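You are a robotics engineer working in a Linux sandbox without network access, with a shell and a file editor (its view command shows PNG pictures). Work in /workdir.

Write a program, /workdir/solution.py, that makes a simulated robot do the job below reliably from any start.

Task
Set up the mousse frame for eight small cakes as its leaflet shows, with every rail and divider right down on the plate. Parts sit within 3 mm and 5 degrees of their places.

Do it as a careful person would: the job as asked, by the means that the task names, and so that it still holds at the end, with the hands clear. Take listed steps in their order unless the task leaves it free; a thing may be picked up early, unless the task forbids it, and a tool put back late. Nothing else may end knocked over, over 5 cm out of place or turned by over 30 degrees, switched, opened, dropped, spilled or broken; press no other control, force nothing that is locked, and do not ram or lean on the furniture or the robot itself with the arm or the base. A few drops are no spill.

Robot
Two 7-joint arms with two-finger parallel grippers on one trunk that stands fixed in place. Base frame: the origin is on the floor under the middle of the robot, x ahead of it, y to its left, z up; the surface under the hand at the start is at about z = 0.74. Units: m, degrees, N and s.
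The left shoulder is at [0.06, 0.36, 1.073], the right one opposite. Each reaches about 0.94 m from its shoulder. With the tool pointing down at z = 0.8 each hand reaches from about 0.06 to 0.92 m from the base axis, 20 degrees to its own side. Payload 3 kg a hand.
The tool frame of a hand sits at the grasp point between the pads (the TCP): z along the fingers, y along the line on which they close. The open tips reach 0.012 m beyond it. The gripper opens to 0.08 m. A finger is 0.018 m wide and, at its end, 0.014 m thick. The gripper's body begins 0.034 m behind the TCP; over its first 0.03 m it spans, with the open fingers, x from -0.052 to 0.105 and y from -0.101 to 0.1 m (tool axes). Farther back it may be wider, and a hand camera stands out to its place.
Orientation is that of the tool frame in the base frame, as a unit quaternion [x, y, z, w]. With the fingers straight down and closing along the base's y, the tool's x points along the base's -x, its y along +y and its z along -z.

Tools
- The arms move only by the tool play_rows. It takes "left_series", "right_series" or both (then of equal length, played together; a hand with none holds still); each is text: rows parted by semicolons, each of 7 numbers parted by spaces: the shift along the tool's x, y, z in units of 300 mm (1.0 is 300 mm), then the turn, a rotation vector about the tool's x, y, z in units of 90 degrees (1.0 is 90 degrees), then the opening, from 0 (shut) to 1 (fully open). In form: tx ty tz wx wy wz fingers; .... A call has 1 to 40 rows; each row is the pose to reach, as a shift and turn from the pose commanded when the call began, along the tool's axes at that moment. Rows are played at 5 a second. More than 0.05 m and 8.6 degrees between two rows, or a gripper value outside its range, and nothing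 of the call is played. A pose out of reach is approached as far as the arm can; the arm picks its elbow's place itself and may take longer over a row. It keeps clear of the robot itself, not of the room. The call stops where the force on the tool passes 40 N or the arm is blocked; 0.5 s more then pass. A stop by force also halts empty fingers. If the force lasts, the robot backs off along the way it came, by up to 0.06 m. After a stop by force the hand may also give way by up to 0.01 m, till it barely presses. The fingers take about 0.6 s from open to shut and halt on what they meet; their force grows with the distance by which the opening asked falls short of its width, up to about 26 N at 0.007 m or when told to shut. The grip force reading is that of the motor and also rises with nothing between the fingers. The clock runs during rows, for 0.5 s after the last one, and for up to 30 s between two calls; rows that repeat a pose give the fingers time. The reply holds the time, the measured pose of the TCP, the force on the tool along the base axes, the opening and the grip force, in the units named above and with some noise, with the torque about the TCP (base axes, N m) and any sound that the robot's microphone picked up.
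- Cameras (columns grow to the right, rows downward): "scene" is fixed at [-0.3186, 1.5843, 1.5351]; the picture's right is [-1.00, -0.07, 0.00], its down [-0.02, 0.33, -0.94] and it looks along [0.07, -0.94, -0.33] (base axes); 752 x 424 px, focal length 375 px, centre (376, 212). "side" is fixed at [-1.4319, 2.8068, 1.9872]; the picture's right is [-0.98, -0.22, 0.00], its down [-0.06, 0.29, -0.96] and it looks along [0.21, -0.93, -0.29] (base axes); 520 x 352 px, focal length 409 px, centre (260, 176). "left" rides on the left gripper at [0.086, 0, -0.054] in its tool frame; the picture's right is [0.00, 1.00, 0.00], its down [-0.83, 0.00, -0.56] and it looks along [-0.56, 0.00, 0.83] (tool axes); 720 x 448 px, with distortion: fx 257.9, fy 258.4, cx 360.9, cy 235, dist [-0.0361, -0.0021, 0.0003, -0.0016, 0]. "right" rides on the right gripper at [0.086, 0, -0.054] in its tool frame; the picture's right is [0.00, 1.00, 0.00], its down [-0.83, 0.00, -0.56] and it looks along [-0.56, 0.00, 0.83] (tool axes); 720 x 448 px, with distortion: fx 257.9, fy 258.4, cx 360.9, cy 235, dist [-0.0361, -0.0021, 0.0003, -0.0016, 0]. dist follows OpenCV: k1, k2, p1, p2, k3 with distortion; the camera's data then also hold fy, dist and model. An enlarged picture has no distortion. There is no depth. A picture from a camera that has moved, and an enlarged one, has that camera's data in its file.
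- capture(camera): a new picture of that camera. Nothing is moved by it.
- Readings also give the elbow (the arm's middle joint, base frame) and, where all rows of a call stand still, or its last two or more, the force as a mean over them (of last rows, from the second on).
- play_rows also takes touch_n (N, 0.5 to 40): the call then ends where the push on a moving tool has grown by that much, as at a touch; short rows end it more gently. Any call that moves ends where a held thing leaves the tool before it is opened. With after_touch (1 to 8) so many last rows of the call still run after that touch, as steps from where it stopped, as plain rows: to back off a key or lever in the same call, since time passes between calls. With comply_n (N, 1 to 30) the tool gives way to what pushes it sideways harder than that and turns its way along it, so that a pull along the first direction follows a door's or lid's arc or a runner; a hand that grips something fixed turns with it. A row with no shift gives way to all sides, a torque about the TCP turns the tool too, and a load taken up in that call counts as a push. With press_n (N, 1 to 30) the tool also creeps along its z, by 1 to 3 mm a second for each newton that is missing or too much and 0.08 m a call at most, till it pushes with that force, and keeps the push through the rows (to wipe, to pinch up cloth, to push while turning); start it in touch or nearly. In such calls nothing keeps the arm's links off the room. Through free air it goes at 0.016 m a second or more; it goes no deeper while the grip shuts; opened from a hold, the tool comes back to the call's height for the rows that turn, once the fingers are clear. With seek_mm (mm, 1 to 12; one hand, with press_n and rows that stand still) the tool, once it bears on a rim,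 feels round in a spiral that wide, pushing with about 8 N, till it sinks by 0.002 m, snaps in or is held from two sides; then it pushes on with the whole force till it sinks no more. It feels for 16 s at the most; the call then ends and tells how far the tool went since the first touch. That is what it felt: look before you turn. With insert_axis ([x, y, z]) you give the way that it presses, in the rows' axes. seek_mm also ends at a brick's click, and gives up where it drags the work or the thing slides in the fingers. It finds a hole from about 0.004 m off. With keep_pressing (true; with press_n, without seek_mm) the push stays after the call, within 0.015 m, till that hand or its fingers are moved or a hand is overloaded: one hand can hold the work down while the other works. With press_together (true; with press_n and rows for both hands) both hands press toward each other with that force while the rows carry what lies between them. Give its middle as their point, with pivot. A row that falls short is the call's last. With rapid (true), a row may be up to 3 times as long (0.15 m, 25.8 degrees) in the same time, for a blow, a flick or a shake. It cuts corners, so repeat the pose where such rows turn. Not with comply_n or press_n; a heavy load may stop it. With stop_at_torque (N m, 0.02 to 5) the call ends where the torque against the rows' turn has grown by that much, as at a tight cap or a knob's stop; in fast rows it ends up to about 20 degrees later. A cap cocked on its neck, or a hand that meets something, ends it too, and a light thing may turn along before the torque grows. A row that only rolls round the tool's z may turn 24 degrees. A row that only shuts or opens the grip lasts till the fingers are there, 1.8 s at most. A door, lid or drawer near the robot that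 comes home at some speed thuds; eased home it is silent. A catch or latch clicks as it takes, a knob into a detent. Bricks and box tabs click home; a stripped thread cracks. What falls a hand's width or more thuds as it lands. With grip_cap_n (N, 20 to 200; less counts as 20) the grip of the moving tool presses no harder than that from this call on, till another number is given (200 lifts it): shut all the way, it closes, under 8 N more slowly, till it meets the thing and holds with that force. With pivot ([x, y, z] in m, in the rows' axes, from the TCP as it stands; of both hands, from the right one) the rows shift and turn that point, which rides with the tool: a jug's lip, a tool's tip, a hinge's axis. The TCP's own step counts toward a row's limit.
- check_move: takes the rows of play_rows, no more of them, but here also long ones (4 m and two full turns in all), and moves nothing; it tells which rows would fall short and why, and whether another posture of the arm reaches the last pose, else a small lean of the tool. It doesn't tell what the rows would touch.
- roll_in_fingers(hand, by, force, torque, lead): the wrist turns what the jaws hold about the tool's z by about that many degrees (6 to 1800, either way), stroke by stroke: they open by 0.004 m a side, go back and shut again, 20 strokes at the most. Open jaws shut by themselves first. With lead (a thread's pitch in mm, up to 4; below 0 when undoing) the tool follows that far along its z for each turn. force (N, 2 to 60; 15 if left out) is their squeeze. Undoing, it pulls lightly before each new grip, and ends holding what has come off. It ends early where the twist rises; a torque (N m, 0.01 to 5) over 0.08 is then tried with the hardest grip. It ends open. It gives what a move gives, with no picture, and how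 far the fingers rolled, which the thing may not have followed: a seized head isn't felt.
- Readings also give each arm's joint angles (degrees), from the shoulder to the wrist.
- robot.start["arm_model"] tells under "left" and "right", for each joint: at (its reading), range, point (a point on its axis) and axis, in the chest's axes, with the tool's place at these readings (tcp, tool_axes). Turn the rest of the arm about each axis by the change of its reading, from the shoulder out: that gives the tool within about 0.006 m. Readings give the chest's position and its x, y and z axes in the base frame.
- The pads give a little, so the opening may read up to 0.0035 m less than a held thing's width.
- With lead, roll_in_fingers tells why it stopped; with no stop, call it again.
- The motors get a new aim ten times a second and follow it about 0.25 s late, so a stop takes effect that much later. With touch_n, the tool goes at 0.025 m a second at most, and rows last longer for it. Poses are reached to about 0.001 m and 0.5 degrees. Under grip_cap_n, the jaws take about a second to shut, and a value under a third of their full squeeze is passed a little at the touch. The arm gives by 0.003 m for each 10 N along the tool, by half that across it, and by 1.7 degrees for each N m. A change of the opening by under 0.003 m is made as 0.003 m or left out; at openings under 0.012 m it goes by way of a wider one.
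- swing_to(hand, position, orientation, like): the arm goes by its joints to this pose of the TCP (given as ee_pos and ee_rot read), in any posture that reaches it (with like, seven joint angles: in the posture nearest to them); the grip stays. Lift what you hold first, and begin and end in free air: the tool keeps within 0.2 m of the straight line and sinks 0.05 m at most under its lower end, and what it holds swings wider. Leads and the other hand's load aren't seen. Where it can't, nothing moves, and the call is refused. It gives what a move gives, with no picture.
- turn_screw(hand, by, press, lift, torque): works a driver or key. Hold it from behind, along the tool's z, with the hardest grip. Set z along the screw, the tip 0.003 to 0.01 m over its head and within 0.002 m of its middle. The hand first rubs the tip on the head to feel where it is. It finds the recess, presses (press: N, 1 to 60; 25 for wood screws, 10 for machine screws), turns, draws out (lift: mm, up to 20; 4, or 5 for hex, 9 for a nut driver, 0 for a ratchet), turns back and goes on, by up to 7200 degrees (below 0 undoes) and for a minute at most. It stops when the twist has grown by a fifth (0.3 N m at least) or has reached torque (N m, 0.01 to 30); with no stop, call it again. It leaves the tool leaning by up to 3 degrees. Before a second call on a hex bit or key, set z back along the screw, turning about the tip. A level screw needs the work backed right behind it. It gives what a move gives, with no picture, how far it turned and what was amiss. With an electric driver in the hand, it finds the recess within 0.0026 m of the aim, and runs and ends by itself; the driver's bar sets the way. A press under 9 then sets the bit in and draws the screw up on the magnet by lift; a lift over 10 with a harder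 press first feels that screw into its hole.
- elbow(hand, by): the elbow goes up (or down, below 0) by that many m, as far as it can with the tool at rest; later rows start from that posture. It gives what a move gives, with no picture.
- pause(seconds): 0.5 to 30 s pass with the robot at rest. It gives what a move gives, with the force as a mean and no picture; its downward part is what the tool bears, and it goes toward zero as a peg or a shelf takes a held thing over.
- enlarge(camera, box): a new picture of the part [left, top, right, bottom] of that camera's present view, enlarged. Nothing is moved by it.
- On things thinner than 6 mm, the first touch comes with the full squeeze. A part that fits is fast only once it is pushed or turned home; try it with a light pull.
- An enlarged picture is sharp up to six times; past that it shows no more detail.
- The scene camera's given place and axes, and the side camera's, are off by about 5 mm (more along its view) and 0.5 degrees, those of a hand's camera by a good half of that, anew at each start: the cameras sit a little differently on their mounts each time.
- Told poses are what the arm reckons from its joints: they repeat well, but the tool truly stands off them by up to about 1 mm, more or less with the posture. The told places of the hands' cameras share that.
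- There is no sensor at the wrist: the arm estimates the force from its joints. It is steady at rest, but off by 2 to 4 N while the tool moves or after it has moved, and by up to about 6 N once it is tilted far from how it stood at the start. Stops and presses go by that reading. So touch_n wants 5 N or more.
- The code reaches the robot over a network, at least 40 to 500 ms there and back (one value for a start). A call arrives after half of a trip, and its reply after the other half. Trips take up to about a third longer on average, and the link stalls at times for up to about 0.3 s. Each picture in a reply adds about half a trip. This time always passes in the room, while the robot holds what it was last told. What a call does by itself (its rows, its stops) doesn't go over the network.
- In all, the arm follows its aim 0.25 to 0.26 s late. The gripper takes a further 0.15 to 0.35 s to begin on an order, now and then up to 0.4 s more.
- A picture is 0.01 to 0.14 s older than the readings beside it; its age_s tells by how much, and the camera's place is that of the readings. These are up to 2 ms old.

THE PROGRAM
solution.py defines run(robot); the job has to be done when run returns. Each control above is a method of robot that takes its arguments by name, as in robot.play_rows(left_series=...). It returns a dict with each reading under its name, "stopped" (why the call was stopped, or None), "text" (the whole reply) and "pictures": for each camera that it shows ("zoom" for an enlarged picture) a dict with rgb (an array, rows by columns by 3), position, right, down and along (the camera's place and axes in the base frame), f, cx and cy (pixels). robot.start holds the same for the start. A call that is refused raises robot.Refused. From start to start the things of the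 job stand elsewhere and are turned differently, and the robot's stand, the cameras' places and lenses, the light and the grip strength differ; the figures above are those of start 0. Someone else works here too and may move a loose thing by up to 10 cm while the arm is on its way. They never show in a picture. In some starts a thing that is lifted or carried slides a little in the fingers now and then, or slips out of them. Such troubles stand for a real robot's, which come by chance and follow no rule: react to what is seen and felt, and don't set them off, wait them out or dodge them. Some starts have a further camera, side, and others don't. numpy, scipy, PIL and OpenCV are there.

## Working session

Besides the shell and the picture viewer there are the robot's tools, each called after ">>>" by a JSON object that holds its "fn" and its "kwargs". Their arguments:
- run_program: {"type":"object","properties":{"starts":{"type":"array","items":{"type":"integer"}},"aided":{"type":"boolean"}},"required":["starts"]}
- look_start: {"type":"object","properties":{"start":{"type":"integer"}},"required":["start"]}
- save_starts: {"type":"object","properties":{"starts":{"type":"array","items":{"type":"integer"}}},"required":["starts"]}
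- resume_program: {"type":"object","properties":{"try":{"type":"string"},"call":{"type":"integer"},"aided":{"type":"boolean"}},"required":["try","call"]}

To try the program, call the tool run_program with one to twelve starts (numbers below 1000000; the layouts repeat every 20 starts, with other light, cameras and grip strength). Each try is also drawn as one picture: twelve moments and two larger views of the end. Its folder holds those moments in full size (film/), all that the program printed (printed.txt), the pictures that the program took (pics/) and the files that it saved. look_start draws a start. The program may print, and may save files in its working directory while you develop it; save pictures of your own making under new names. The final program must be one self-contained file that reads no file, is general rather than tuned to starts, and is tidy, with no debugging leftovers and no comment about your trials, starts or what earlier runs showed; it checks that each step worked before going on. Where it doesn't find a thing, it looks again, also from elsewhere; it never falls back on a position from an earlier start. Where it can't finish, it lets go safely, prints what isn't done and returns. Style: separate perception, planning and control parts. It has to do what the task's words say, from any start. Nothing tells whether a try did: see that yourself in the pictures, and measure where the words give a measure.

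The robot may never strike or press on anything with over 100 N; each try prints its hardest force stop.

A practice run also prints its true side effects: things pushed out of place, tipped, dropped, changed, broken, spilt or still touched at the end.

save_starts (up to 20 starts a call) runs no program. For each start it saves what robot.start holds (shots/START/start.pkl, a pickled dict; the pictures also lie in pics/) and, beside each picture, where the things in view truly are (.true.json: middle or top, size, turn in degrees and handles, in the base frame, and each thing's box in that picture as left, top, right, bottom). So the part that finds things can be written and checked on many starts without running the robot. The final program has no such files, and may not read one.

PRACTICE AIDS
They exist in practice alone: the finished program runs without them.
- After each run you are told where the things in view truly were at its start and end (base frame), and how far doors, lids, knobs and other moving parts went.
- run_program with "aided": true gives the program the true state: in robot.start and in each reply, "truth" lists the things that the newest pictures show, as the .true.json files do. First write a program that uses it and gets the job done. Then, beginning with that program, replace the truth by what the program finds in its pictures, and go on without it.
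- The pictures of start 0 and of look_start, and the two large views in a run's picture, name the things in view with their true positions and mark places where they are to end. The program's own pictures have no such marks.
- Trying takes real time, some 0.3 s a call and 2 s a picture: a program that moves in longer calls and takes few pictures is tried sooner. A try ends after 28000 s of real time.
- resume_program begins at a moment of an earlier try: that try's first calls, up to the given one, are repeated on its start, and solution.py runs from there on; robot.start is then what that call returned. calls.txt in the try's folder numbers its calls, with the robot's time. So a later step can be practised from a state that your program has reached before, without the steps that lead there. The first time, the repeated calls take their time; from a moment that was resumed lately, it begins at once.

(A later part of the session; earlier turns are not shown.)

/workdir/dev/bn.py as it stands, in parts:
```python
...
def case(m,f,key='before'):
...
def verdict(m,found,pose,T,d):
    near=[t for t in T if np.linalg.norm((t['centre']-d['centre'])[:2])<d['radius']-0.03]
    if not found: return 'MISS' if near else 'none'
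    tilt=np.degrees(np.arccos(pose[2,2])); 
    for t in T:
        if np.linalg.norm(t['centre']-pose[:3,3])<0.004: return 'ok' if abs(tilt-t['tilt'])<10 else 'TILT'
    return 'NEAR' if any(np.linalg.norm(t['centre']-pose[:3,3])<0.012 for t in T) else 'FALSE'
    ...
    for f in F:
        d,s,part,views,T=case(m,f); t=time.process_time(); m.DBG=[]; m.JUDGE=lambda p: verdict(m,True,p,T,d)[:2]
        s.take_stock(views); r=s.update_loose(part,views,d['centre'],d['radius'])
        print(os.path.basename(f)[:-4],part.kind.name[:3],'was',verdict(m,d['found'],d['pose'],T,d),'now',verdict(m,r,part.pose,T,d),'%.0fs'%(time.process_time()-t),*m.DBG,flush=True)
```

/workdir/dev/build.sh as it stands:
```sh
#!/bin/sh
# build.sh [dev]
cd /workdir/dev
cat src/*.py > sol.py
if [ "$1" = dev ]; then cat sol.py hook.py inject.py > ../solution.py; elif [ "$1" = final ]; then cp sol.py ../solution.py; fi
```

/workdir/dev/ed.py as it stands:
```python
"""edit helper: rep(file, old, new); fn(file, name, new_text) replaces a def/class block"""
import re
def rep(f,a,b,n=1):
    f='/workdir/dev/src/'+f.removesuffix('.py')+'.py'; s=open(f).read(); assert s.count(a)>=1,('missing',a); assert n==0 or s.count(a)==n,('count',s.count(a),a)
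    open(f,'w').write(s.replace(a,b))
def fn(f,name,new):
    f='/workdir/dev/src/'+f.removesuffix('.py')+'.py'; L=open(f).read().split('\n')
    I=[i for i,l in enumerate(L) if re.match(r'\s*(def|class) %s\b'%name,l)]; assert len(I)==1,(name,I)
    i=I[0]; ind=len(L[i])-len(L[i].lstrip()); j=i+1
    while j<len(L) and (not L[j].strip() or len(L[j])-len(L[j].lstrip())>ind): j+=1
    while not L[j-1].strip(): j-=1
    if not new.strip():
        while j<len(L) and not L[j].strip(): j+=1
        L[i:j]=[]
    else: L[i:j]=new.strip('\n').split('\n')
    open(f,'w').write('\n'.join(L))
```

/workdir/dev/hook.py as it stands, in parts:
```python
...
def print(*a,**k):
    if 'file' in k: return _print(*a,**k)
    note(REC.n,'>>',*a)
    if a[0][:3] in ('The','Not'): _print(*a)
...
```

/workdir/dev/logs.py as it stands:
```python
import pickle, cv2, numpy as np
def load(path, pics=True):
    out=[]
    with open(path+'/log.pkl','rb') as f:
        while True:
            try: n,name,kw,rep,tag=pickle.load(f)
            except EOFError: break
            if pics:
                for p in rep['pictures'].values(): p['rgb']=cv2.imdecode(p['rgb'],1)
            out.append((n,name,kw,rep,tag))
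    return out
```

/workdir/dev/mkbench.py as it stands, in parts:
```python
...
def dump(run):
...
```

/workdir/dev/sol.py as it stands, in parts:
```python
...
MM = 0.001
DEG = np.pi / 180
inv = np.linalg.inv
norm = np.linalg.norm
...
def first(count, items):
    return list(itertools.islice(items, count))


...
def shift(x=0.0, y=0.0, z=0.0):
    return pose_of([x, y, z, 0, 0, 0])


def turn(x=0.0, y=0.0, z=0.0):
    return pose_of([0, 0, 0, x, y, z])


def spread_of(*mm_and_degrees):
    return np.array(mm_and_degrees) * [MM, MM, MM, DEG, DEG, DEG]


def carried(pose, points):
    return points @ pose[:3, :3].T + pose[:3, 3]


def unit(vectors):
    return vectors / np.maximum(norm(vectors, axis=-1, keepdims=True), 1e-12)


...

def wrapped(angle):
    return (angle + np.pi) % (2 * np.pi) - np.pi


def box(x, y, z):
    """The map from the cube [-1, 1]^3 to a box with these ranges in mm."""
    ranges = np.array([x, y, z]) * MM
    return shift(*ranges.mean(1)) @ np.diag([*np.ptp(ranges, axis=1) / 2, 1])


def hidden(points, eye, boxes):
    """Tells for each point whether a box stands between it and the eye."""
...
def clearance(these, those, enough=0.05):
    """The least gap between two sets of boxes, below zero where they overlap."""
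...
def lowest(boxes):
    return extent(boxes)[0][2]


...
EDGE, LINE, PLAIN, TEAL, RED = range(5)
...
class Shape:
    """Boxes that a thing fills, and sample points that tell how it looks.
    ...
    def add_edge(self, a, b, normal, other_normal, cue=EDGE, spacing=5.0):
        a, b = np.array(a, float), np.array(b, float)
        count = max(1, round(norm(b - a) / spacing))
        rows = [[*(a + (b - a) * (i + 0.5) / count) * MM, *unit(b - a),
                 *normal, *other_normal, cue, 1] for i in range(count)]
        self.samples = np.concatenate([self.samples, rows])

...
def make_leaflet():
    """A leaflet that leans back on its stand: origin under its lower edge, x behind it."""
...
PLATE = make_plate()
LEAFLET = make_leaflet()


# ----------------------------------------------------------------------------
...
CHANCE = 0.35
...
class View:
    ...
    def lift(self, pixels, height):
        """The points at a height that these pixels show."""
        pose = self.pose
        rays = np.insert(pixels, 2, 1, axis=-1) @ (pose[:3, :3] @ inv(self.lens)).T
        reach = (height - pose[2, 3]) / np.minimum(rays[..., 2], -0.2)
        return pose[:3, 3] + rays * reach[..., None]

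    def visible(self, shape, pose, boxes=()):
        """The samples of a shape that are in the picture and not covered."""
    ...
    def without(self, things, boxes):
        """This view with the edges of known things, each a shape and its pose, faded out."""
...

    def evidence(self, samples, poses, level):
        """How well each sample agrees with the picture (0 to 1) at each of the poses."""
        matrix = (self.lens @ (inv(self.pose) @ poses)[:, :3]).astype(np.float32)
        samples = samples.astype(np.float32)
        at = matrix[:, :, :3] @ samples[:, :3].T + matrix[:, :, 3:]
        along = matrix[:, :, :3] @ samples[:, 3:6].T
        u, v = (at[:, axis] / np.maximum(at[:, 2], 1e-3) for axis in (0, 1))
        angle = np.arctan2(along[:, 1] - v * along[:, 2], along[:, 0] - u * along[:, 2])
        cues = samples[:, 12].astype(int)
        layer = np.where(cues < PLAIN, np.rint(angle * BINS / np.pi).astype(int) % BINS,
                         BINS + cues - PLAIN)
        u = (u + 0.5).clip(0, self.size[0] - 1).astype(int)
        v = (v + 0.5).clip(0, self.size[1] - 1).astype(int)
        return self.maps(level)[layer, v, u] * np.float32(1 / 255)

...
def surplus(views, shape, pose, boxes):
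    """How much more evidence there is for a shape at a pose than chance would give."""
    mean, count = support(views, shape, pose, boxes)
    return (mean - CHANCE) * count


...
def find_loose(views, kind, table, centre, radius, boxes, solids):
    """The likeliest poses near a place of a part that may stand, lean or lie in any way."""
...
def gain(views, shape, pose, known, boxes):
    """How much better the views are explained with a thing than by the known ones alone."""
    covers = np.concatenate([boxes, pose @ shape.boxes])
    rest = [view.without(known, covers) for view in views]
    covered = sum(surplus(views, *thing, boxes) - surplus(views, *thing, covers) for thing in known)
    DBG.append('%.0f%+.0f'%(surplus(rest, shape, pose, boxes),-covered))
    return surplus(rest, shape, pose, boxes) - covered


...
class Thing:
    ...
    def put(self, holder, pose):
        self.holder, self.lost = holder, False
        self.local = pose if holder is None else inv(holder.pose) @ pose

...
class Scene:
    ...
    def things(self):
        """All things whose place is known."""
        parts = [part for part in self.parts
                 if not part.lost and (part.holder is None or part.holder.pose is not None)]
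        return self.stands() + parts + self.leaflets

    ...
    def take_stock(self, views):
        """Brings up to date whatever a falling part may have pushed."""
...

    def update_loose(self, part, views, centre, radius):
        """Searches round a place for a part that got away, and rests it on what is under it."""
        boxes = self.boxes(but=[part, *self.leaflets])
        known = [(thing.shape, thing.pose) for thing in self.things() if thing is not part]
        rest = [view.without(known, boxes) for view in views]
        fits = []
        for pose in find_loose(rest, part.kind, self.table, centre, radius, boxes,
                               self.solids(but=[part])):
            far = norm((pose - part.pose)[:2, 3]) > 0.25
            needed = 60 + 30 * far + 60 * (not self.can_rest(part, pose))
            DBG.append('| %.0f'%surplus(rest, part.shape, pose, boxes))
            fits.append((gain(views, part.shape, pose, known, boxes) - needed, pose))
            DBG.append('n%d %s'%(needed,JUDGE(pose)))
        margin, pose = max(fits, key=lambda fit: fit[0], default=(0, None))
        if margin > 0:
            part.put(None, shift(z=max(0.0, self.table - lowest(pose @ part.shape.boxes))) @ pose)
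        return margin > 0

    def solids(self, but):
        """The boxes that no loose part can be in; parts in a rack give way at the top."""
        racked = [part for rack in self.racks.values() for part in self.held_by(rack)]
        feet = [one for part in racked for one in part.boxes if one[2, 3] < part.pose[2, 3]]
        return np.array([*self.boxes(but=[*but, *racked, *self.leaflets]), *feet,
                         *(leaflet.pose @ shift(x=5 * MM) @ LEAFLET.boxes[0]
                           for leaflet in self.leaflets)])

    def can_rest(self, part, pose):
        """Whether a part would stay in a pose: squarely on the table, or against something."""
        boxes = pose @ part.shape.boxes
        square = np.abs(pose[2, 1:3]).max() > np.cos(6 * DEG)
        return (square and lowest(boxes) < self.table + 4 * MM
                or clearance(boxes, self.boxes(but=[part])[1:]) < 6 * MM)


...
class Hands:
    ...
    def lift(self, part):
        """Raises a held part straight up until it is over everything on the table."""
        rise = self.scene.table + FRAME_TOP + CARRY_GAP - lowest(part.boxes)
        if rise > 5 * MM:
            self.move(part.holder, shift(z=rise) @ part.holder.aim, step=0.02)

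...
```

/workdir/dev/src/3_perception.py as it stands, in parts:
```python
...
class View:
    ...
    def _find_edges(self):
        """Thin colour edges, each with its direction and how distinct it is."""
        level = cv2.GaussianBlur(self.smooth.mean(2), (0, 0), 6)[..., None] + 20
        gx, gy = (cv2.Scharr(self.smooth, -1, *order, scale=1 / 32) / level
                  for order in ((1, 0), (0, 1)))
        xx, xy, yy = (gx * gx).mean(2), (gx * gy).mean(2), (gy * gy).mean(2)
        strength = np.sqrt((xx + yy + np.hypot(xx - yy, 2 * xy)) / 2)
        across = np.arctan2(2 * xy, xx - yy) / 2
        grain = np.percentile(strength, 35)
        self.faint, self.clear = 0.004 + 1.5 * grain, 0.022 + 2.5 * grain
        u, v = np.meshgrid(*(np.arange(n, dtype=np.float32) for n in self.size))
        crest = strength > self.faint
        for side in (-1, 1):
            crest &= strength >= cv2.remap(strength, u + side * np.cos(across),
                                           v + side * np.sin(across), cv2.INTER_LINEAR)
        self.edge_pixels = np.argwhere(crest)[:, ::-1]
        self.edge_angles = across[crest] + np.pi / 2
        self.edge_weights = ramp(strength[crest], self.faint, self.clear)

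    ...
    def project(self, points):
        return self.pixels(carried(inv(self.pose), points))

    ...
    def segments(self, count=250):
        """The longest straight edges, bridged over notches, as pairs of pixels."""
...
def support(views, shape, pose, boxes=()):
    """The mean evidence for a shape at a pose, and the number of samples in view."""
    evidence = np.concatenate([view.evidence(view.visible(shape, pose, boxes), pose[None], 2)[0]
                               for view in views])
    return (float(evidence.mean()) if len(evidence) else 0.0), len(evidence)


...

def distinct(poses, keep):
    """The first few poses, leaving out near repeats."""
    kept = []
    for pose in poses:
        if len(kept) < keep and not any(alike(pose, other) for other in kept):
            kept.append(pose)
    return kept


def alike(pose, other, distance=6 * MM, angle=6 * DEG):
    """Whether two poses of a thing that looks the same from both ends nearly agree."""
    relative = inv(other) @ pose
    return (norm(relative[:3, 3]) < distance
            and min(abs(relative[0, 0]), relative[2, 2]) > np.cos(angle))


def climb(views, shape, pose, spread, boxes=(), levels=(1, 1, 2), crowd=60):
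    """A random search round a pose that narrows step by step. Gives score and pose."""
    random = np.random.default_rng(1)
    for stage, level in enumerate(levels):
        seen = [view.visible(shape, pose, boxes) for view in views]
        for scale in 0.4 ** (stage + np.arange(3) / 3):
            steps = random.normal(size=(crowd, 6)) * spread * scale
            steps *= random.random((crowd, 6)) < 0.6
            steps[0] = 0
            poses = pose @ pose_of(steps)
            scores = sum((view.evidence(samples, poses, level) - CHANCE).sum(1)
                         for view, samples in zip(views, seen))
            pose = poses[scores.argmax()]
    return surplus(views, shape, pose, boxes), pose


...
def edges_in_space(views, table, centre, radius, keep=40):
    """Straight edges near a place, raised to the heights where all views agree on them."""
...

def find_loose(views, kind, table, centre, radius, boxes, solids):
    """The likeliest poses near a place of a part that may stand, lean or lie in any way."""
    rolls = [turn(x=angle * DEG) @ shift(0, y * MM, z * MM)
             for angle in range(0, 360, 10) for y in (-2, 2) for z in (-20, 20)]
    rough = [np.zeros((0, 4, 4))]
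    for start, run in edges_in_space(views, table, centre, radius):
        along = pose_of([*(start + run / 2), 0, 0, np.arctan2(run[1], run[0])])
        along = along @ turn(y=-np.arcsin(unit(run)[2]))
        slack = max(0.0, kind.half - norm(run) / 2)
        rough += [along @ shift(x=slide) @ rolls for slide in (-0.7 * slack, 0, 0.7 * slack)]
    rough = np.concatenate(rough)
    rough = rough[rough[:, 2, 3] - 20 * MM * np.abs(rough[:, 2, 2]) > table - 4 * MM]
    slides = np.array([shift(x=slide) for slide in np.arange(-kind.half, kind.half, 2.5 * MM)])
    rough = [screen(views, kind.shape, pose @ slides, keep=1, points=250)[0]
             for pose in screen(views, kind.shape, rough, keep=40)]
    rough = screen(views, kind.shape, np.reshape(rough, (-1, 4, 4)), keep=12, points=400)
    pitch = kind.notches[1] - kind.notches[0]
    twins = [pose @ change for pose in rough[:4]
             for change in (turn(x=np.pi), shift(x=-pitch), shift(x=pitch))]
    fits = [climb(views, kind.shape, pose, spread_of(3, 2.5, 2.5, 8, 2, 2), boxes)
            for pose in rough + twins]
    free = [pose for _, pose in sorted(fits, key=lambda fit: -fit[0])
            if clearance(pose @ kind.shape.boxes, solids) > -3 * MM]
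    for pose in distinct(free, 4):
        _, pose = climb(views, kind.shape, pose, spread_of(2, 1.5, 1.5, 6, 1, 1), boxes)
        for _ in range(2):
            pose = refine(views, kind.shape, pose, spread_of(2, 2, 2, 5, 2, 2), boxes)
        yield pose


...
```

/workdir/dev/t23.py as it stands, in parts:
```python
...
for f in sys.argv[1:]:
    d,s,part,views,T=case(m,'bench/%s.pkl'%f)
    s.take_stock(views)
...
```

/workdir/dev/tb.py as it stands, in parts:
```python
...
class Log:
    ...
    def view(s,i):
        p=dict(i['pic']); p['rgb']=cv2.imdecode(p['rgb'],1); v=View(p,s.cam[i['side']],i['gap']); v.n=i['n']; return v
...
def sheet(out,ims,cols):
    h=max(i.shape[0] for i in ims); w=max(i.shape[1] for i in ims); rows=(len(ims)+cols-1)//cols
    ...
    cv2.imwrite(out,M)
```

View /workdir/dev/a.png

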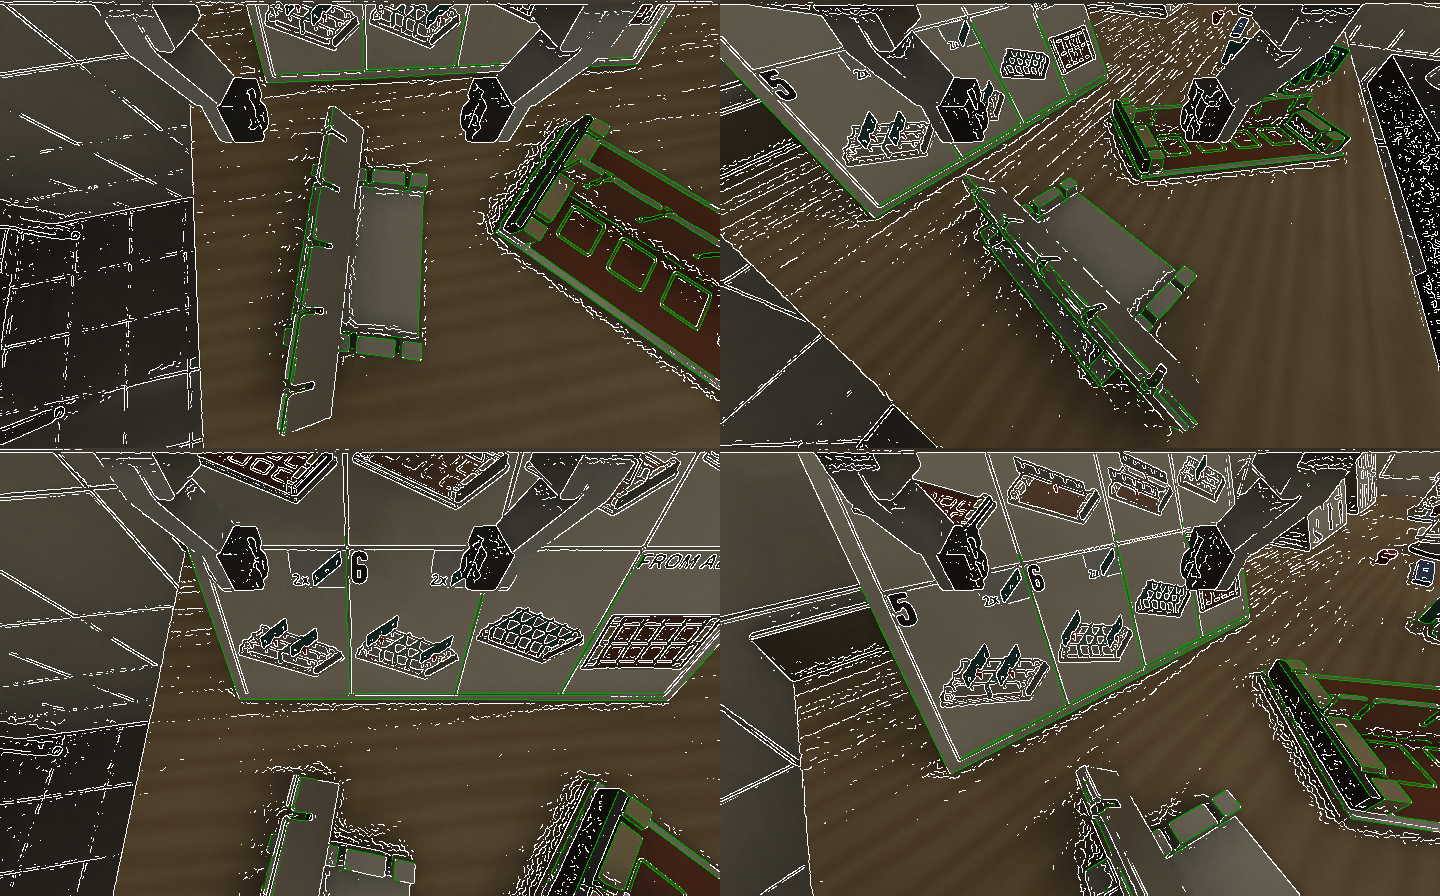

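```bash
cd /workdir/dev; pkill -f mkbench; python - <<'E'
from ed import *
rep('3_perception','''    def evidence(self, samples''','''    def without_print(self, sheets, table):
        """This view with all edges faded out where it shows some printed sheets (boxes)."""
        rest = copy.copy(self)
        on_sheet = hidden(self.lift(self.edge_pixels, table), self.pose[:3, 3], sheets)
        rest.edge_weights, rest._maps = self.edge_weights * np.where(on_sheet, CHANCE, 1), {}
        return rest

    def evidence(self, samples''')
rep('3_perception','''    DBG.append('%.0f%+.0f'%(surplus(rest, shape, pose, boxes),-covered))
''','''    seen=[(v,v.visible(shape,pose,boxes)) for v in rest]
    E=[v.evidence(s,pose[None],2)[0] for v,s in seen]; S=[s for v,s in seen]
    grp=lambda s: np.where(s[:,12]>=PLAIN,2,np.where(np.abs(s[:,3])>0.9,0,1))
    FE[-1].update(unc=surplus(rest, shape, pose, boxes),cov=covered,per=[[(float(e[grp(s)==g].sum()),int((grp(s)==g).sum())) for g in range(3)] for e,s in zip(E,S)])
''')
fn('4_scene','update_loose','''
    def update_loose(self, part, views, centre, radius):
        """Searches round a place for a part that got away, and rests it on what is under it."""
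        boxes = self.boxes(but=[part, *self.leaflets])
        known = [(thing.shape, thing.pose) for thing in self.things()
                 if thing is not part and thing not in self.leaflets]
        sheets = np.reshape([leaflet.pose @ PRINT for leaflet in self.leaflets], (-1, 4, 4))
        views = [view.without_print(sheets, self.table) for view in views]
        rest = [view.without(known, boxes) for view in views]
        fits = []
        for pose in find_loose(rest, part.kind, self.table, centre, radius, boxes,
                               self.solids(but=[part])):
            far = norm((pose - part.pose)[:2, 3]) > 0.25
            needed = 60 + 30 * far + 60 * (not self.can_rest(part, pose))
            FE.append(dict(rest=surplus(rest, part.shape, pose, boxes),dist=norm((pose - part.pose)[:2, 3]),can=self.can_rest(part, pose),v=JUDGE(pose),pose=pose,pen=clearance(pose@part.shape.boxes,self.solids([part]))))
            fits.append((gain(views, part.shape, pose, known, boxes) - needed, pose))
            DBG.append('| %.0f %.0f%+.0f n%d %s'%(FE[-1]['rest'],FE[-1]['unc'],-FE[-1]['cov'],needed,JUDGE(pose)))
        margin, pose = max(fits, key=lambda fit: fit[0], default=(0, None))
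        if margin > 0:
            part.put(None, shift(z=max(0.0, self.table - lowest(pose @ part.shape.boxes))) @ pose)
        return margin > 0
''')
rep('2_models','''LEAFLET = make_leaflet()
''','''LEAFLET = make_leaflet()
PRINT = turn(y=27 * DEG) @ box((-2, 6), (-220, 220), (-8, 307))
''')
E
./build.sh; python - <<'E'
s=open('/workdir/dev/bn.py').read()
s=s.replace("m.DBG=[];","m.DBG=[]; m.FE=[];").replace("        print(os.path","        os.makedirs('fe_'+sys.argv[1],exist_ok=True); pickle.dump((part.kind.name,verdict(m,False,None,T,d),m.FE),open('fe_%s/%s'%(sys.argv[1],os.path.basename(f)),'wb'))\n        print(os.path")
open('/workdir/dev/bn.py','w').write(s)
E
ls bench | wc -l; cp sol.py v1.py; (python bn.py v1 0/2 023_ > o0.txt & python bn.py v1 1/2 023_ > o1.txt; wait); sort o0.txt o1.txt | cut -c1-160
```

```text
259
023_start136_0078 rai was FALSE now ok 13s | 97 191+112 n60 ok | 30 108+81 n60 FA | -11 59+87 n60 FA | -19 -15+78 n60 NE
023_start136_0096 rai was none now none 12s
023_start136_0105 rai was MISS now MISS 11s | -45 -45-0 n120 FA
023_start136_0114 rai was MISS now ok 11s | 53 81+9 n60 ok | 30 46+6 n60 FA | 27 53+19 n60 TI | -1 8+12 n60 FA
023_start136_0123 rai was MISS now MISS 11s | -58 -54-43 n60 FA | -70 -70-0 n60 FA | -85 -85-33 n60 FA | -68 -68-37 n60 FA
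023_start136_0135 rai was MISS now ok 13s | 129 152+102 n60 ok | 129 152+99 n60 ok | 68 87+76 n60 FA | 33 37+56 n60 TI
023_start136_0152 rai was MISS now ok 12s | 135 148+102 n60 ok | 73 80+63 n60 FA | 67 68+94 n60 TI | 50 61+73 n60 FA
023_start136_0161 rai was MISS now ok 12s | 55 94+24 n60 ok | 24 56+15 n60 FA | -1 34+36 n60 TI | -10 19+27 n60 FA
023_start136_0170 rai was MISS now ok 12s | 109 154+82 n60 ok | 45 78+75 n60 FA | 41 73+60 n60 FA | 16 42+72 n60 TI
023_start136_0181 rai was MISS now ok 12s | 70 90+59 n60 ok | -6 45+68 n60 FA | -14 8+64 n60 TI | -34 -25+47 n60 FA
023_start136_0190 rai was none now none 12s | -35 -35-0 n150 FA | -31 -31-0 n150 FA
023_start136_0200 rai was none now none 12s | 60 60-0 n150 FA | 54 54-0 n150 FA | 59 59-0 n150 FA | 28 28-0 n90 FA
023_start136_0209 rai was none now none 14s | -9 -9-0 n150 FA | -10 -10-0 n150 FA | -7 -7-0 n150 FA | -3 -3-0 n150 FA
023_start136_0220 rai was none now none 13s | 35 35-0 n150 FA | 29 29-0 n150 FA | 24 24-0 n150 FA
```

```bash
cd /workdir/dev; (python bn.py v1 0/2 > o0.txt & python bn.py v1 1/2 > o1.txt; wait); cat o0.txt o1.txt | awk '{print $2,$4,$6}' | sort | uniq -c
```

```text
Still running in the background as job /tmp/bash_jobs.1000/c0aae052a643 (pid 8316).
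```

```bash
cd /workdir/dev; for i in $(seq 50); do pgrep -f bn.py >/dev/null || break; sleep 10; done; cat o0.txt o1.txt | awk '{print $2,$4,$6}' | sort | uniq -c; sort o0.txt o1.txt | grep -v -E "now (ok|none)" | cut -c1-150
```

```text
      3 div MISS MISS
      1 div MISS ok
    159 div ok ok
      1 rai FALSE ok
      2 rai MISS MISS
      6 rai MISS ok
     11 rai none none
     76 rai ok ok
020_start56_0450 div was MISS now MISS 12s | 12 12-0 n120 FA | 19 19-0 n120 FA | 24 24-0 n120 FA | -25 -25-0 n120 FA
020_start56_0462 div was MISS now MISS 5s | 17 17-0 n120 FA | -12 -12-0 n120 FA | -2 -2-0 n150 FA | -7 -7-0 n120 FA
020_start56_0471 div was MISS now MISS 12s | 15 15-0 n120 FA | 19 19-0 n120 FA | 21 21-0 n120 FA | -1 -1-0 n120 FA
023_start136_0105 rai was MISS now MISS 11s | -45 -45-0 n120 FA
023_start136_0123 rai was MISS now MISS 12s | -58 -54-43 n60 FA | -70 -70-0 n60 FA | -85 -85-33 n60 FA | -68 -68-37 n60 FA
```

```bash
cd /workdir/dev; cat > t24.py <<'E'
import pickle,glob,sys,numpy as np
R=[]
for f in sorted(glob.glob('fe_%s/*.pkl'%sys.argv[1])):
    kind,vis,FE=pickle.load(open(f,'rb'))
    for c in FE:
        per=np.array(c['per']); t=per.sum(0)
        c.update(f=f[-18:-4],kind=kind,gain=c['unc']-c['cov'],long=t[0,0]/max(t[0,1],1),short=t[1,0]/max(t[1,1],1),patch=t[2,0]/max(t[2,1],1),n=t[:,1].sum())
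    ok=[c for c in FE if c['v']=='ok']; bad=[c for c in FE if c['v']!='ok']
    g=lambda L:max(L,key=lambda c:c['gain']) if L else None
    R.append((kind,g(ok),g(bad)))
P=lambda c:'%s %s rest %.0f unc %.0f cov %.0f L %.2f S %.2f P %.2f n %d d %.2f can %d pen %.1f'%(c['f'],c['v'],c['rest'],c['unc'],c['cov'],c['long'],c['short'],c['patch'],c['n'],c['dist'],c['can'],c['pen']*1000)
for k in ('rail','divider'):
    print(k,'weakest true'); [print(' ',P(c)) for c in sorted([o for kk,o,b in R if kk==k and o],key=lambda c:c['gain'])[:7]]
    print(k,'strongest false without a true'); [print(' ',P(c)) for c in sorted([b for kk,o,b in R if kk==k and b and not o],key=lambda c:-c['gain'])[:4]]
    print(k,'closest rivals'); [print(' ',P(o),'\n     ',P(b)) for o,b in sorted([(o,b) for kk,o,b in R if kk==k and o and b],key=lambda x:x[0]['gain']-x[1]['gain'])[:4]]
    print('max dist',sorted(round(o['dist'],2) for kk,o,b in R if kk==k and o)[-8:],'cannot rest',sum(1 for kk,o,b in R if kk==k and o and not o['can']))
E
python t24.py v1; grep -n -B3 -A8 " 450 " ../runs/020_start56/notes.txt | cut -c1-140
```

```text
rail weakest true
  _start136_0114 ok rest 53 unc 81 cov -9 L 0.67 S 0.36 P 0.54 n 509 d 0.19 can 1 pen -0.2
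  _start136_0161 ok rest 55 unc 94 cov -24 L 0.57 S 0.35 P 0.57 n 760 d 0.19 can 1 pen 0.3
  5_start32_0236 ok rest 103 unc 113 cov -17 L 0.72 S 0.34 P 0.45 n 661 d 0.00 can 1 pen -0.3
  5_start32_0219 ok rest 125 unc 133 cov -15 L 0.78 S 0.35 P 0.45 n 661 d 0.00 can 1 pen -0.5
  _start136_0181 ok rest 70 unc 90 cov -59 L 0.49 S 0.41 P 0.57 n 792 d 0.19 can 1 pen -1.8
  5_start27_0137 ok rest 70 unc 80 cov -80 L 0.57 S 0.40 P 0.55 n 577 d 0.08 can 1 pen -0.4
  5_start35_0201 ok rest 138 unc 152 cov -14 L 0.75 S 0.32 P 0.40 n 840 d 0.05 can 1 pen 0.7
rail strongest false without a true
  _start136_0200 FA rest 60 unc 60 cov 0 L 0.61 S 0.52 P 0.00 n 268 d 0.45 can 0 pen 7.6
  _start136_0220 FA rest 35 unc 35 cov 0 L 0.48 S 0.39 P 0.00 n 354 d 0.83 can 0 pen -2.3
  5_start36_0076 FA rest 16 unc 16 cov 0 L 0.47 S 0.31 P 0.00 n 272 d 0.31 can 0 pen 10.1
  5_start36_0103 FA rest 8 unc 8 cov 0 L 0.39 S 0.31 P 0.00 n 408 d 0.34 can 0 pen 0.0
rail closest rivals
  _start136_0114 ok rest 53 unc 81 cov -9 L 0.67 S 0.36 P 0.54 n 509 d 0.19 can 1 pen -0.2 
      _start136_0114 TI rest 27 unc 53 cov -19 L 0.59 S 0.22 P 0.55 n 383 d 0.19 can 1 pen -0.1
  5_start32_0236 ok rest 103 unc 113 cov -17 L 0.72 S 0.34 P 0.45 n 661 d 0.00 can 1 pen -0.3 
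      5_start32_0236 TI rest 70 unc 78 cov -17 L 0.63 S 0.23 P 0.45 n 517 d 0.00 can 1 pen -0.3
  _start136_0181 ok rest 70 unc 90 cov -59 L 0.49 S 0.41 P 0.57 n 792 d 0.19 can 1 pen -1.8 
      _start136_0181 FA rest -6 unc 45 cov -68 L 0.45 S 0.35 P 0.48 n 745 d 0.15 can 1 pen -0.4
  5_start32_0219 ok rest 125 unc 133 cov -15 L 0.78 S 0.35 P 0.45 n 661 d 0.00 can 1 pen -0.5 
      5_start32_0219 TI rest 85 unc 92 cov -15 L 0.68 S 0.21 P 0.45 n 517 d 0.00 can 1 pen -0.5
max dist [np.float64(0.06), np.float64(0.08), np.float64(0.19), np.float64(0.19), np.float64(0.19), np.float64(0.19), np.float64(0.19), np.float64(0.19)] cannot rest 0
divider weakest true
  0_start56_0541 ok rest 132 unc 133 cov -1 L 0.86 S 0.49 P 0.99 n 325 d 0.05 can 1 pen -0.7
  5_start32_0358 ok rest 106 unc 109 cov -39 L 0.74 S 0.44 P 1.00 n 419 d 0.00 can 1 pen -1.0
  5_start32_0385 ok rest 106 unc 110 cov -39 L 0.76 S 0.43 P 0.99 n 421 d 0.00 can 1 pen -0.9
  5_start32_0403 ok rest 105 unc 112 cov -39 L 0.74 S 0.45 P 0.99 n 422 d 0.00 can 1 pen -0.9
  5_start32_0367 ok rest 104 unc 111 cov -40 L 0.76 S 0.44 P 1.00 n 419 d 0.00 can 1 pen -0.9
  7_start40_0267 ok rest 100 unc 103 cov -50 L 0.53 S 0.62 P 1.00 n 345 d 0.00 can 1 pen -1.3
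  5_start32_0376 ok rest 106 unc 113 cov -40 L 0.73 S 0.46 P 1.00 n 416 d 0.00 can 1 pen -1.0
divider strongest false without a true
  0_start56_0450 FA rest 24 unc 24 cov 0 L 0.51 S 0.34 P 0.00 n 396 d 0.19 can 0 pen 10.1
  0_start56_0471 FA rest 21 unc 21 cov 0 L 0.49 S 0.41 P 0.00 n 336 d 0.19 can 0 pen 4.8
  0_start56_0462 FA rest 17 unc 17 cov 0 L 0.60 S 0.38 P 0.00 n 225 d 0.18 can 0 pen -10.5
divider closest rivals
  5_start32_0358 ok rest 106 unc 109 cov -39 L 0.74 S 0.44 P 1.00 n 419 d 0.00 can 1 pen -1.0 
      5_start32_0358 TI rest 56 unc 59 cov -38 L 0.70 S 0.19 P 0.91 n 409 d 0.00 can 1 pen -0.8
  5_start32_0385 ok rest 106 unc 110 cov -39 L 0.76 S 0.43 P 0.99 n 421 d 0.00 can 1 pen -0.9 
      5_start32_0385 TI rest 56 unc 58 cov -39 L 0.70 S 0.20 P 0.87 n 409 d 0.00 can 1 pen -0.8
  5_start32_0403 ok rest 105 unc 112 cov -39 L 0.74 S 0.45 P 0.99 n 422 d 0.00 can 1 pen -0.9 
      5_start32_0403 TI rest 56 unc 58 cov -40 L 0.70 S 0.20 P 0.89 n 410 d 0.00 can 1 pen -0.8
  5_start32_0376 ok rest 106 unc 113 cov -40 L 0.73 S 0.46 P 1.00 n 416 d 0.00 can 1 pen -1.0 
      5_start32_0376 TI rest 54 unc 56 cov -40 L 0.68 S 0.20 P 0.88 n 409 d 0.00 can 1 pen -0.8
max dist [np.float64(0.07), np.float64(0.07), np.float64(0.07), np.float64(0.07), np.float64(0.08), np.float64(0.08), np.float64(0.08), np.float64(0.13)] cannot rest 0
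71-432 >> outer divider: the divider slipped out of the fingers
72-  441 stand plate True 0.55/3198
73-  441 loose False 0.43/334 [508.4 71.5 865.7] yaw -51 tilt 0 T[0.4 -2.5 77.7] tilt 30
74:  450 stand plate True 0.54/3934
75:  450 loose False 0.38/394 [508.4 71.5 865.7] yaw -51 tilt 0 T[0.4 -2.5 77.7] tilt 30
76-  462 stand plate True 0.51/1794
77-  462 loose False 0.31/251 [508.4 71.5 865.7] yaw -51 tilt 0 T[0.4 -2.5 77.7] tilt 30
78-  471 stand plate True 0.53/4046
79-  471 loose False 0.43/338 [508.4 71.5 865.7] yaw -51 tilt 0 T[0.4 -2.5 77.7] tilt 30
80-  483 loose True 0.64/440 [508.2 72.8 787.2] yaw -49 tilt 29 T[0.2 -1.2 -0.8] tilt 30
81-  489 grip right faces [-13.6 -0.0 9.0 5.1 -0.0 -0.0] open 18 head -50
82-  500 held True 0.74/222 [-13.2 -0.6 10.7 -0.2 2.8 0.1] T[0.6 -0.6 1.0] tilt 3
83-  507 set True 0.79/206 [0.1 0.4 1.0 0.0 -0.0 -0.0] h 1.0 T[0.2 -0.6 1.5] tilt 0
```

```bash
cd /workdir/dev; cat > t25.py <<'E'
from bn import *
import importlib
m=importlib.import_module(sys.argv[1]); globals().update({k:v for k,v in m.__dict__.items() if k[0]!='_'})
from tb import sheet
ref=pickle.load(open('bench/%s.pkl'%sys.argv[2],'rb'))['pose']
ims=[]
for f in sys.argv[3:]:
    d,s,part,views,T=case(m,'bench/%s.pkl'%f)
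    s.take_stock(views)
    boxes=s.boxes(but=[part,*s.leaflets]); known=[(t.shape,t.pose) for t in s.things() if t is not part and t not in s.leaflets]
    sheets = np.reshape([l.pose @ PRINT for l in s.leaflets], (-1, 4, 4))
    rest=[v.without_print(sheets,s.table).without(known,boxes) for v in views]
    sc,p=climb(rest,part.shape,ref,spread_of(1,1,1,2,1,1),boxes)
    print(f,len(views),'true',round(sc),[support([r],part.shape,p,boxes) for r in rest],'pen %.1f'%(clearance(p@part.shape.boxes,s.solids([part]))*1000))
    E=edges_in_space(rest,s.table,d['centre'],d['radius'],keep=400)
    for i,(a,r) in enumerate(E):
        q=carried(inv(p),np.array([a,a+r]))*1000
        if (np.abs(q[:,1])<8).all() and (np.abs(np.abs(q[:,2])-20)<6).all() and np.abs(q[:,0]).min()<part.kind.half*1000+10: print('  edge',i,'of',len(E),q.round().tolist())
    for v in rest:
        im=v.rgb.clip(0,255).astype(np.uint8)[:,:,::-1].copy()
        for a,r in E[:40]: u=v.project(np.array([a,a+r])).round().astype(int); cv2.line(im,tuple(map(int,u[0])),tuple(map(int,u[1])),(0,0,255),1)
        ims.append(cv2.resize(im[::-1,::-1],None,fx=.7,fy=.7,interpolation=cv2.INTER_AREA))
sheet('a.png',ims,3)
E
python t25.py v1 020_start56_0483 020_start56_0450 020_start56_0462 020_start56_0471
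```

```text
020_start56_0450 3 true 80 [(0.49248790740966797, 154), (0.5439848303794861, 155), (0.5420508980751038, 148)] pen -3.0
  edge 80 of 318 [[67.0, 1.0, 20.0], [-66.0, 2.0, 20.0]]
  edge 83 of 318 [[65.0, 1.0, 20.0], [-65.0, 0.0, 22.0]]
  edge 86 of 318 [[65.0, 1.0, 20.0], [-3.0, 2.0, 21.0]]
  edge 88 of 318 [[65.0, 1.0, 20.0], [-17.0, 2.0, 21.0]]
  edge 93 of 318 [[65.0, 1.0, 20.0], [-17.0, 0.0, 23.0]]
  edge 126 of 318 [[66.0, -1.0, 22.0], [4.0, 7.0, 17.0]]
  edge 150 of 318 [[65.0, -1.0, 22.0], [19.0, 3.0, 20.0]]
  edge 152 of 318 [[59.0, 1.0, -23.0], [-45.0, -6.0, -16.0]]
  edge 153 of 318 [[72.0, -6.0, -18.0], [-40.0, -5.0, -16.0]]
  edge 159 of 318 [[56.0, -2.0, -18.0], [-40.0, -2.0, -20.0]]
  edge 177 of 318 [[24.0, 2.0, 20.0], [-44.0, 2.0, 22.0]]
020_start56_0462 2 true 49 [(0.4673822820186615, 137), (0.5687581896781921, 150)] pen -2.9
  edge 50 of 171 [[51.0, -0.0, -21.0], [-66.0, -4.0, -18.0]]
  edge 110 of 171 [[67.0, 2.0, 20.0], [-11.0, -3.0, 24.0]]
  edge 132 of 171 [[50.0, -3.0, 24.0], [-11.0, -5.0, 25.0]]
020_start56_0471 3 true 100 [(0.5243242979049683, 148), (0.6068369150161743, 152), (0.605683445930481, 138)] pen -3.2
  edge 53 of 238 [[62.0, 2.0, 20.0], [-36.0, 2.0, 19.0]]
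  edge 63 of 238 [[63.0, 1.0, 20.0], [-65.0, 7.0, 18.0]]
  edge 64 of 238 [[6.0, 4.0, 18.0], [-66.0, 1.0, 21.0]]
  edge 68 of 238 [[-1.0, 3.0, 18.0], [-66.0, 1.0, 21.0]]
  edge 77 of 238 [[67.0, -1.0, 21.0], [-26.0, 0.0, 21.0]]
  edge 91 of 238 [[-8.0, 7.0, 18.0], [-64.0, 5.0, 19.0]]
  edge 106 of 238 [[63.0, 2.0, -24.0], [-49.0, 1.0, -21.0]]
  edge 130 of 238 [[21.0, -2.0, -21.0], [-44.0, -4.0, -19.0]]
  edge 132 of 238 [[60.0, 2.0, 20.0], [3.0, 2.0, 20.0]]
  edge 151 of 238 [[63.0, 2.0, 20.0], [18.0, -1.0, 21.0]]
  edge 180 of 238 [[-37.0, 3.0, 20.0], [-64.0, 2.0, 21.0]]
  edge 187 of 238 [[66.0, 3.0, -23.0], [7.0, 0.0, -22.0]]
  edge 198 of 238 [[65.0, -0.0, -22.0], [10.0, -2.0, -20.0]]
```

View /workdir/dev/a.png

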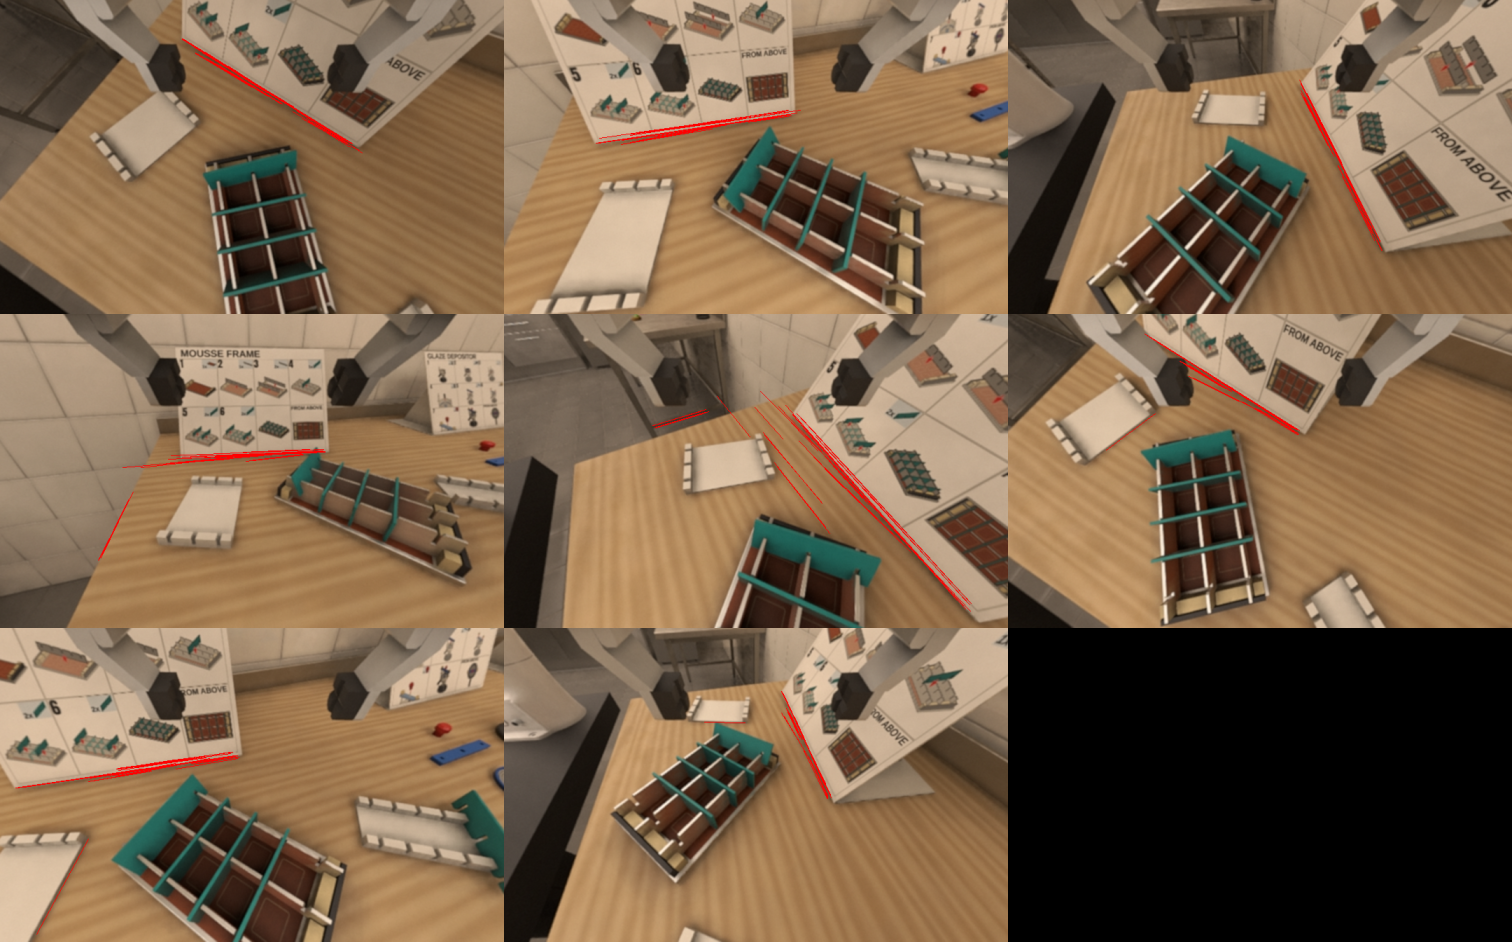

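```bash
cd /workdir/dev; head -1 ../runs/020_start56/notes.txt; grep -h "^leaflets" ../runs/0{19,2}*/notes.txt | cut -c1-60 | sort | uniq -c | head -30; python - <<'E'
from ed import *
fn('3_perception','edges_in_space','''
def edges_in_space(views, table, centre, radius):
    """Straight edges near a place, raised to the heights where all views agree; best first."""
    line = Shape()
    line.add_edge((0, 0, 0), (1000, 0, 0), Z, Z, spacing=100)
    heights = table + np.arange(2, 85, 2.5) * MM
    found = []
    for view in views:
        others = [other for other in views if other is not view]
        for segment in view.segments():
            a, b = (view.lift(np.tile(end, (len(heights), 1)), heights) for end in segment)
            off_centre = norm((a[0] + b[0])[:2] / 2 - centre[:2]) / radius
            starts, runs = np.repeat(a, len(b), 0), (b[None] - a[:, None]).reshape(-1, 3)
            gentle = np.abs(runs[:, 2]) < 0.6 * norm(runs, axis=1)
            if off_centre > 1 or not gentle.any():
                continue
            poses = np.tile(np.eye(4), (gentle.sum(), 1, 1))
            poses[:, :3, 0], poses[:, :3, 3] = runs[gentle], starts[gentle]
            merit = np.prod([other.evidence(line.samples, poses, 1).mean(1) + 0.1
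                             for other in others], 0)
            merit = merit * (1 - 0.5 * np.abs(unit(runs[gentle])[:, 2])) / (1 + 2 * off_centre ** 2)
            run, start = poses[merit.argmax(), :3, ::3].T
            found.append((merit.max() * min(norm(run), 0.1), start, run))
    return [edge[1:] for edge in sorted(found, key=lambda edge: -edge[0])]


def in_line(edge, other):
    """Whether both ends of an edge, given by its start and run, lie on the line of another."""
    ends = edge[0] - other[0] + np.outer([0, 1], edge[1])
    return norm(np.cross(ends, unit(other[1])), axis=1).max() < 5 * MM
''')
fn('3_perception','distinct','''
def distinct(items, keep, same=alike):
    """The first few items, leaving out near repeats."""
    kept = []
    for item in items:
        if len(kept) < keep and not any(same(item, other) for other in kept):
            kept.append(item)
    return kept
''')
s=open('src/3_perception.py').read()
i=s.index('def alike('); j=s.index('def climb(')
al=s[i:j]; s=s[:i]+s[j:]
k=s.index('def distinct('); d=s[k:s.index('def climb(')]; s=s.replace(d,'')
open('src/3_perception.py','w').write(s)
rep('1_geometry','def wrapped(',al+'def wrapped(')
i=open('src/3_perception.py').read(); a=i.index('def in_line('); il=i[a:i.index('def find_loose(')]
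rep('3_perception',il,'')
rep('1_geometry','def wrapped(',il+d+'def wrapped(')
rep('3_perception','in edges_in_space(views, table, centre, radius):','in distinct(edges_in_space(views, table, centre, radius), 40, in_line):')
rep('3_perception','solids) > -3 * MM]','solids) > -3.5 * MM]')
E
./build.sh; cp sol.py v2.py; (python bn.py v2 0/2 020_start56 023_ > o0.txt & python bn.py v2 1/2 020_start56 023_ > o1.txt; wait); sort o0.txt o1.txt | cut -c1-110
```

```text
leaflets ['[86.2 -13.1 -38.3]']
      1 leaflets ['[73.4 20.2 -86.8]']
      1 leaflets ['[75.5 18.4 -104.9]', '[76.1 -62.3 -89.9]']
      1 leaflets ['[75.8 0.7 -81.4]', '[76.4 -61.9 -92.0]']
      1 leaflets ['[75.9 -6.6 -82.8]']
      1 leaflets ['[76.0 11.5 -98.6]']
      1 leaflets ['[77.0 -1.7 -82.6]']
      1 leaflets ['[77.1 6.1 -90.0]', '[81.4 -79.1 -89.5]']
      1 leaflets ['[78.8 11.6 -92.0]']
      1 leaflets ['[79.0 -0.4 -98.8]', '[76.3 -67.1 -89.9]']
      1 leaflets ['[79.6 7.7 -94.2]', '[76.6 -57.0 -90.0]']
      1 leaflets ['[80.1 -2.0 -82.5]']
      1 leaflets ['[80.6 -6.7 -95.7]', '[86.4 -71.9 -89.7]']
      1 leaflets ['[81.9 3.1 -75.6]', '[82.5 -67.5 -89.7]']
      1 leaflets ['[82.1 -2.6 -92.7]', '[80.5 -72.0 -90.7]']
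      1 leaflets ['[83.2 -0.8 -89.9]', '[82.1 -78.5 -89.1]']
      1 leaflets ['[86.2 -13.1 -38.3]']
      1 leaflets ['[86.2 -2.9 -76.1]']
      1 leaflets ['[86.6 13.4 -85.2]', '[86.7 -72.9 -89.9]']
      1 leaflets ['[87.9 10.6 -79.5]']
      1 leaflets ['[88.1 15.4 -86.2]', '[86.3 -72.3 -89.5]']
      1 leaflets ['[88.4 23.0 -38.0]']
020_start56_0063 rai was ok now ok 15s | 256 258+108 n60 ok | 139 142+82 n60 FA | 130 132+94 n60 FA | 98 98-0 
020_start56_0092 rai was ok now ok 14s | 296 296-0 n60 ok | 297 297-0 n60 ok | 169 169-0 n60 FA | 148 148-0 n6
020_start56_0179 rai was ok now ok 14s | 280 281+1 n60 ok | 144 145+1 n60 FA | 132 133+1 n60 FA | 106 107+1 n6
020_start56_0217 rai was ok now ok 14s | 294 294-0 n60 ok | 169 169-0 n60 FA | 294 294-0 n60 ok | 148 148-0 n6
020_start56_0275 div was ok now ok 15s | 146 150+47 n60 ok | 76 77+37 n60 ok | 12 12-0 n120 FA | 8 8-0 n120 FA
020_start56_0305 div was ok now ok 14s | 184 184-0 n60 ok | 83 83-0 n60 ok | 45 45-0 n60 FA | 30 30-0 n60 FA
020_start56_0398 div was ok now ok 15s | 104 116+59 n60 ok | 23 33+55 n60 TI | 16 23+36 n60 FA | -1 6+39 n60 F
020_start56_0441 div was MISS now ok 15s | 115 124+153 n60 ok | 23 23-0 n120 FA | 32 32-0 n120 FA | 34 34-0 n1
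020_start56_0450 div was MISS now ok 13s | 79 94+145 n60 ok | 18 18-0 n120 FA | 24 24-0 n120 FA | 18 18-0 n120
020_start56_0462 div was MISS now ok 6s | 44 50+83 n60 ok | -2 -2-0 n150 FA | -9 -9-0 n120 FA | 8 8-0 n120 FA
020_start56_0471 div was MISS now ok 13s | 88 109+146 n60 ok | 28 28-0 n120 FA | 26 26-0 n120 FA | 8 8-0 n120 
020_start56_0483 div was ok now ok 14s | 128 139+128 n60 ok | 22 22-0 n120 FA | 4 4-0 n120 FA | 5 5-0 n120 FA
020_start56_0541 div was ok now ok 14s | 132 133+1 n60 ok | 132 133+1 n60 ok | 70 70+1 n60 TI | 47 48+0 n60 NE
023_start136_0078 rai was FALSE now ok 15s | 98 192+112 n60 ok | 30 108+81 n60 FA | -11 59+87 n60 FA | -20 11+
023_start136_0096 rai was none now none 12s
023_start136_0105 rai was MISS now MISS 11s | -64 -64-0 n120 FA
023_start136_0114 rai was MISS now ok 12s | 53 81+9 n60 ok | 30 46+6 n60 FA | 27 53+18 n60 TI | 11 25+12 n60 F
023_start136_0123 rai was MISS now ok 12s | 107 122+103 n60 ok | 108 122+103 n60 ok | 61 69+76 n60 FA | 61 69+
023_start136_0135 rai was MISS now ok 14s | 129 152+102 n60 ok | 68 87+76 n60 FA | 33 37+56 n60 TI | 31 52+87 
023_start136_0152 rai was MISS now ok 13s | 135 148+102 n60 ok | 74 80+64 n60 FA | 68 68+93 n60 TI | 135 148+1
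023_start136_0161 rai was MISS now ok 13s | 55 93+24 n60 ok | 24 56+15 n60 FA | -1 36+37 n60 TI | -10 20+27 n6
023_start136_0170 rai was MISS now ok 13s | 109 154+82 n60 ok | 45 77+75 n60 FA | 41 73+60 n60 FA | 19 19-0 n1
023_start136_0181 rai was MISS now ok 14s | 62 136+87 n60 ok | -5 45+68 n60 FA | -15 7+65 n60 TI | -33 -23+47 
023_start136_0190 rai was none now none 13s | 51 51-0 n90 FA | 30 30-0 n90 FA | -12 -12-0 n150 FA | -8 -8-0 n1
023_start136_0200 rai was none now none 13s | 60 60-0 n150 FA | 49 49-0 n150 FA | 52 52-0 n150 FA | 59 59-0 n1
023_start136_0209 rai was none now none 14s | 9 9-0 n150 FA | -9 -9-0 n150 FA | -10 -10-0 n150 FA | -11 -11-0 
023_start136_0220 rai was none now none 13s | 30 30-0 n150 FA | -61 -61-0 n150 FA
```

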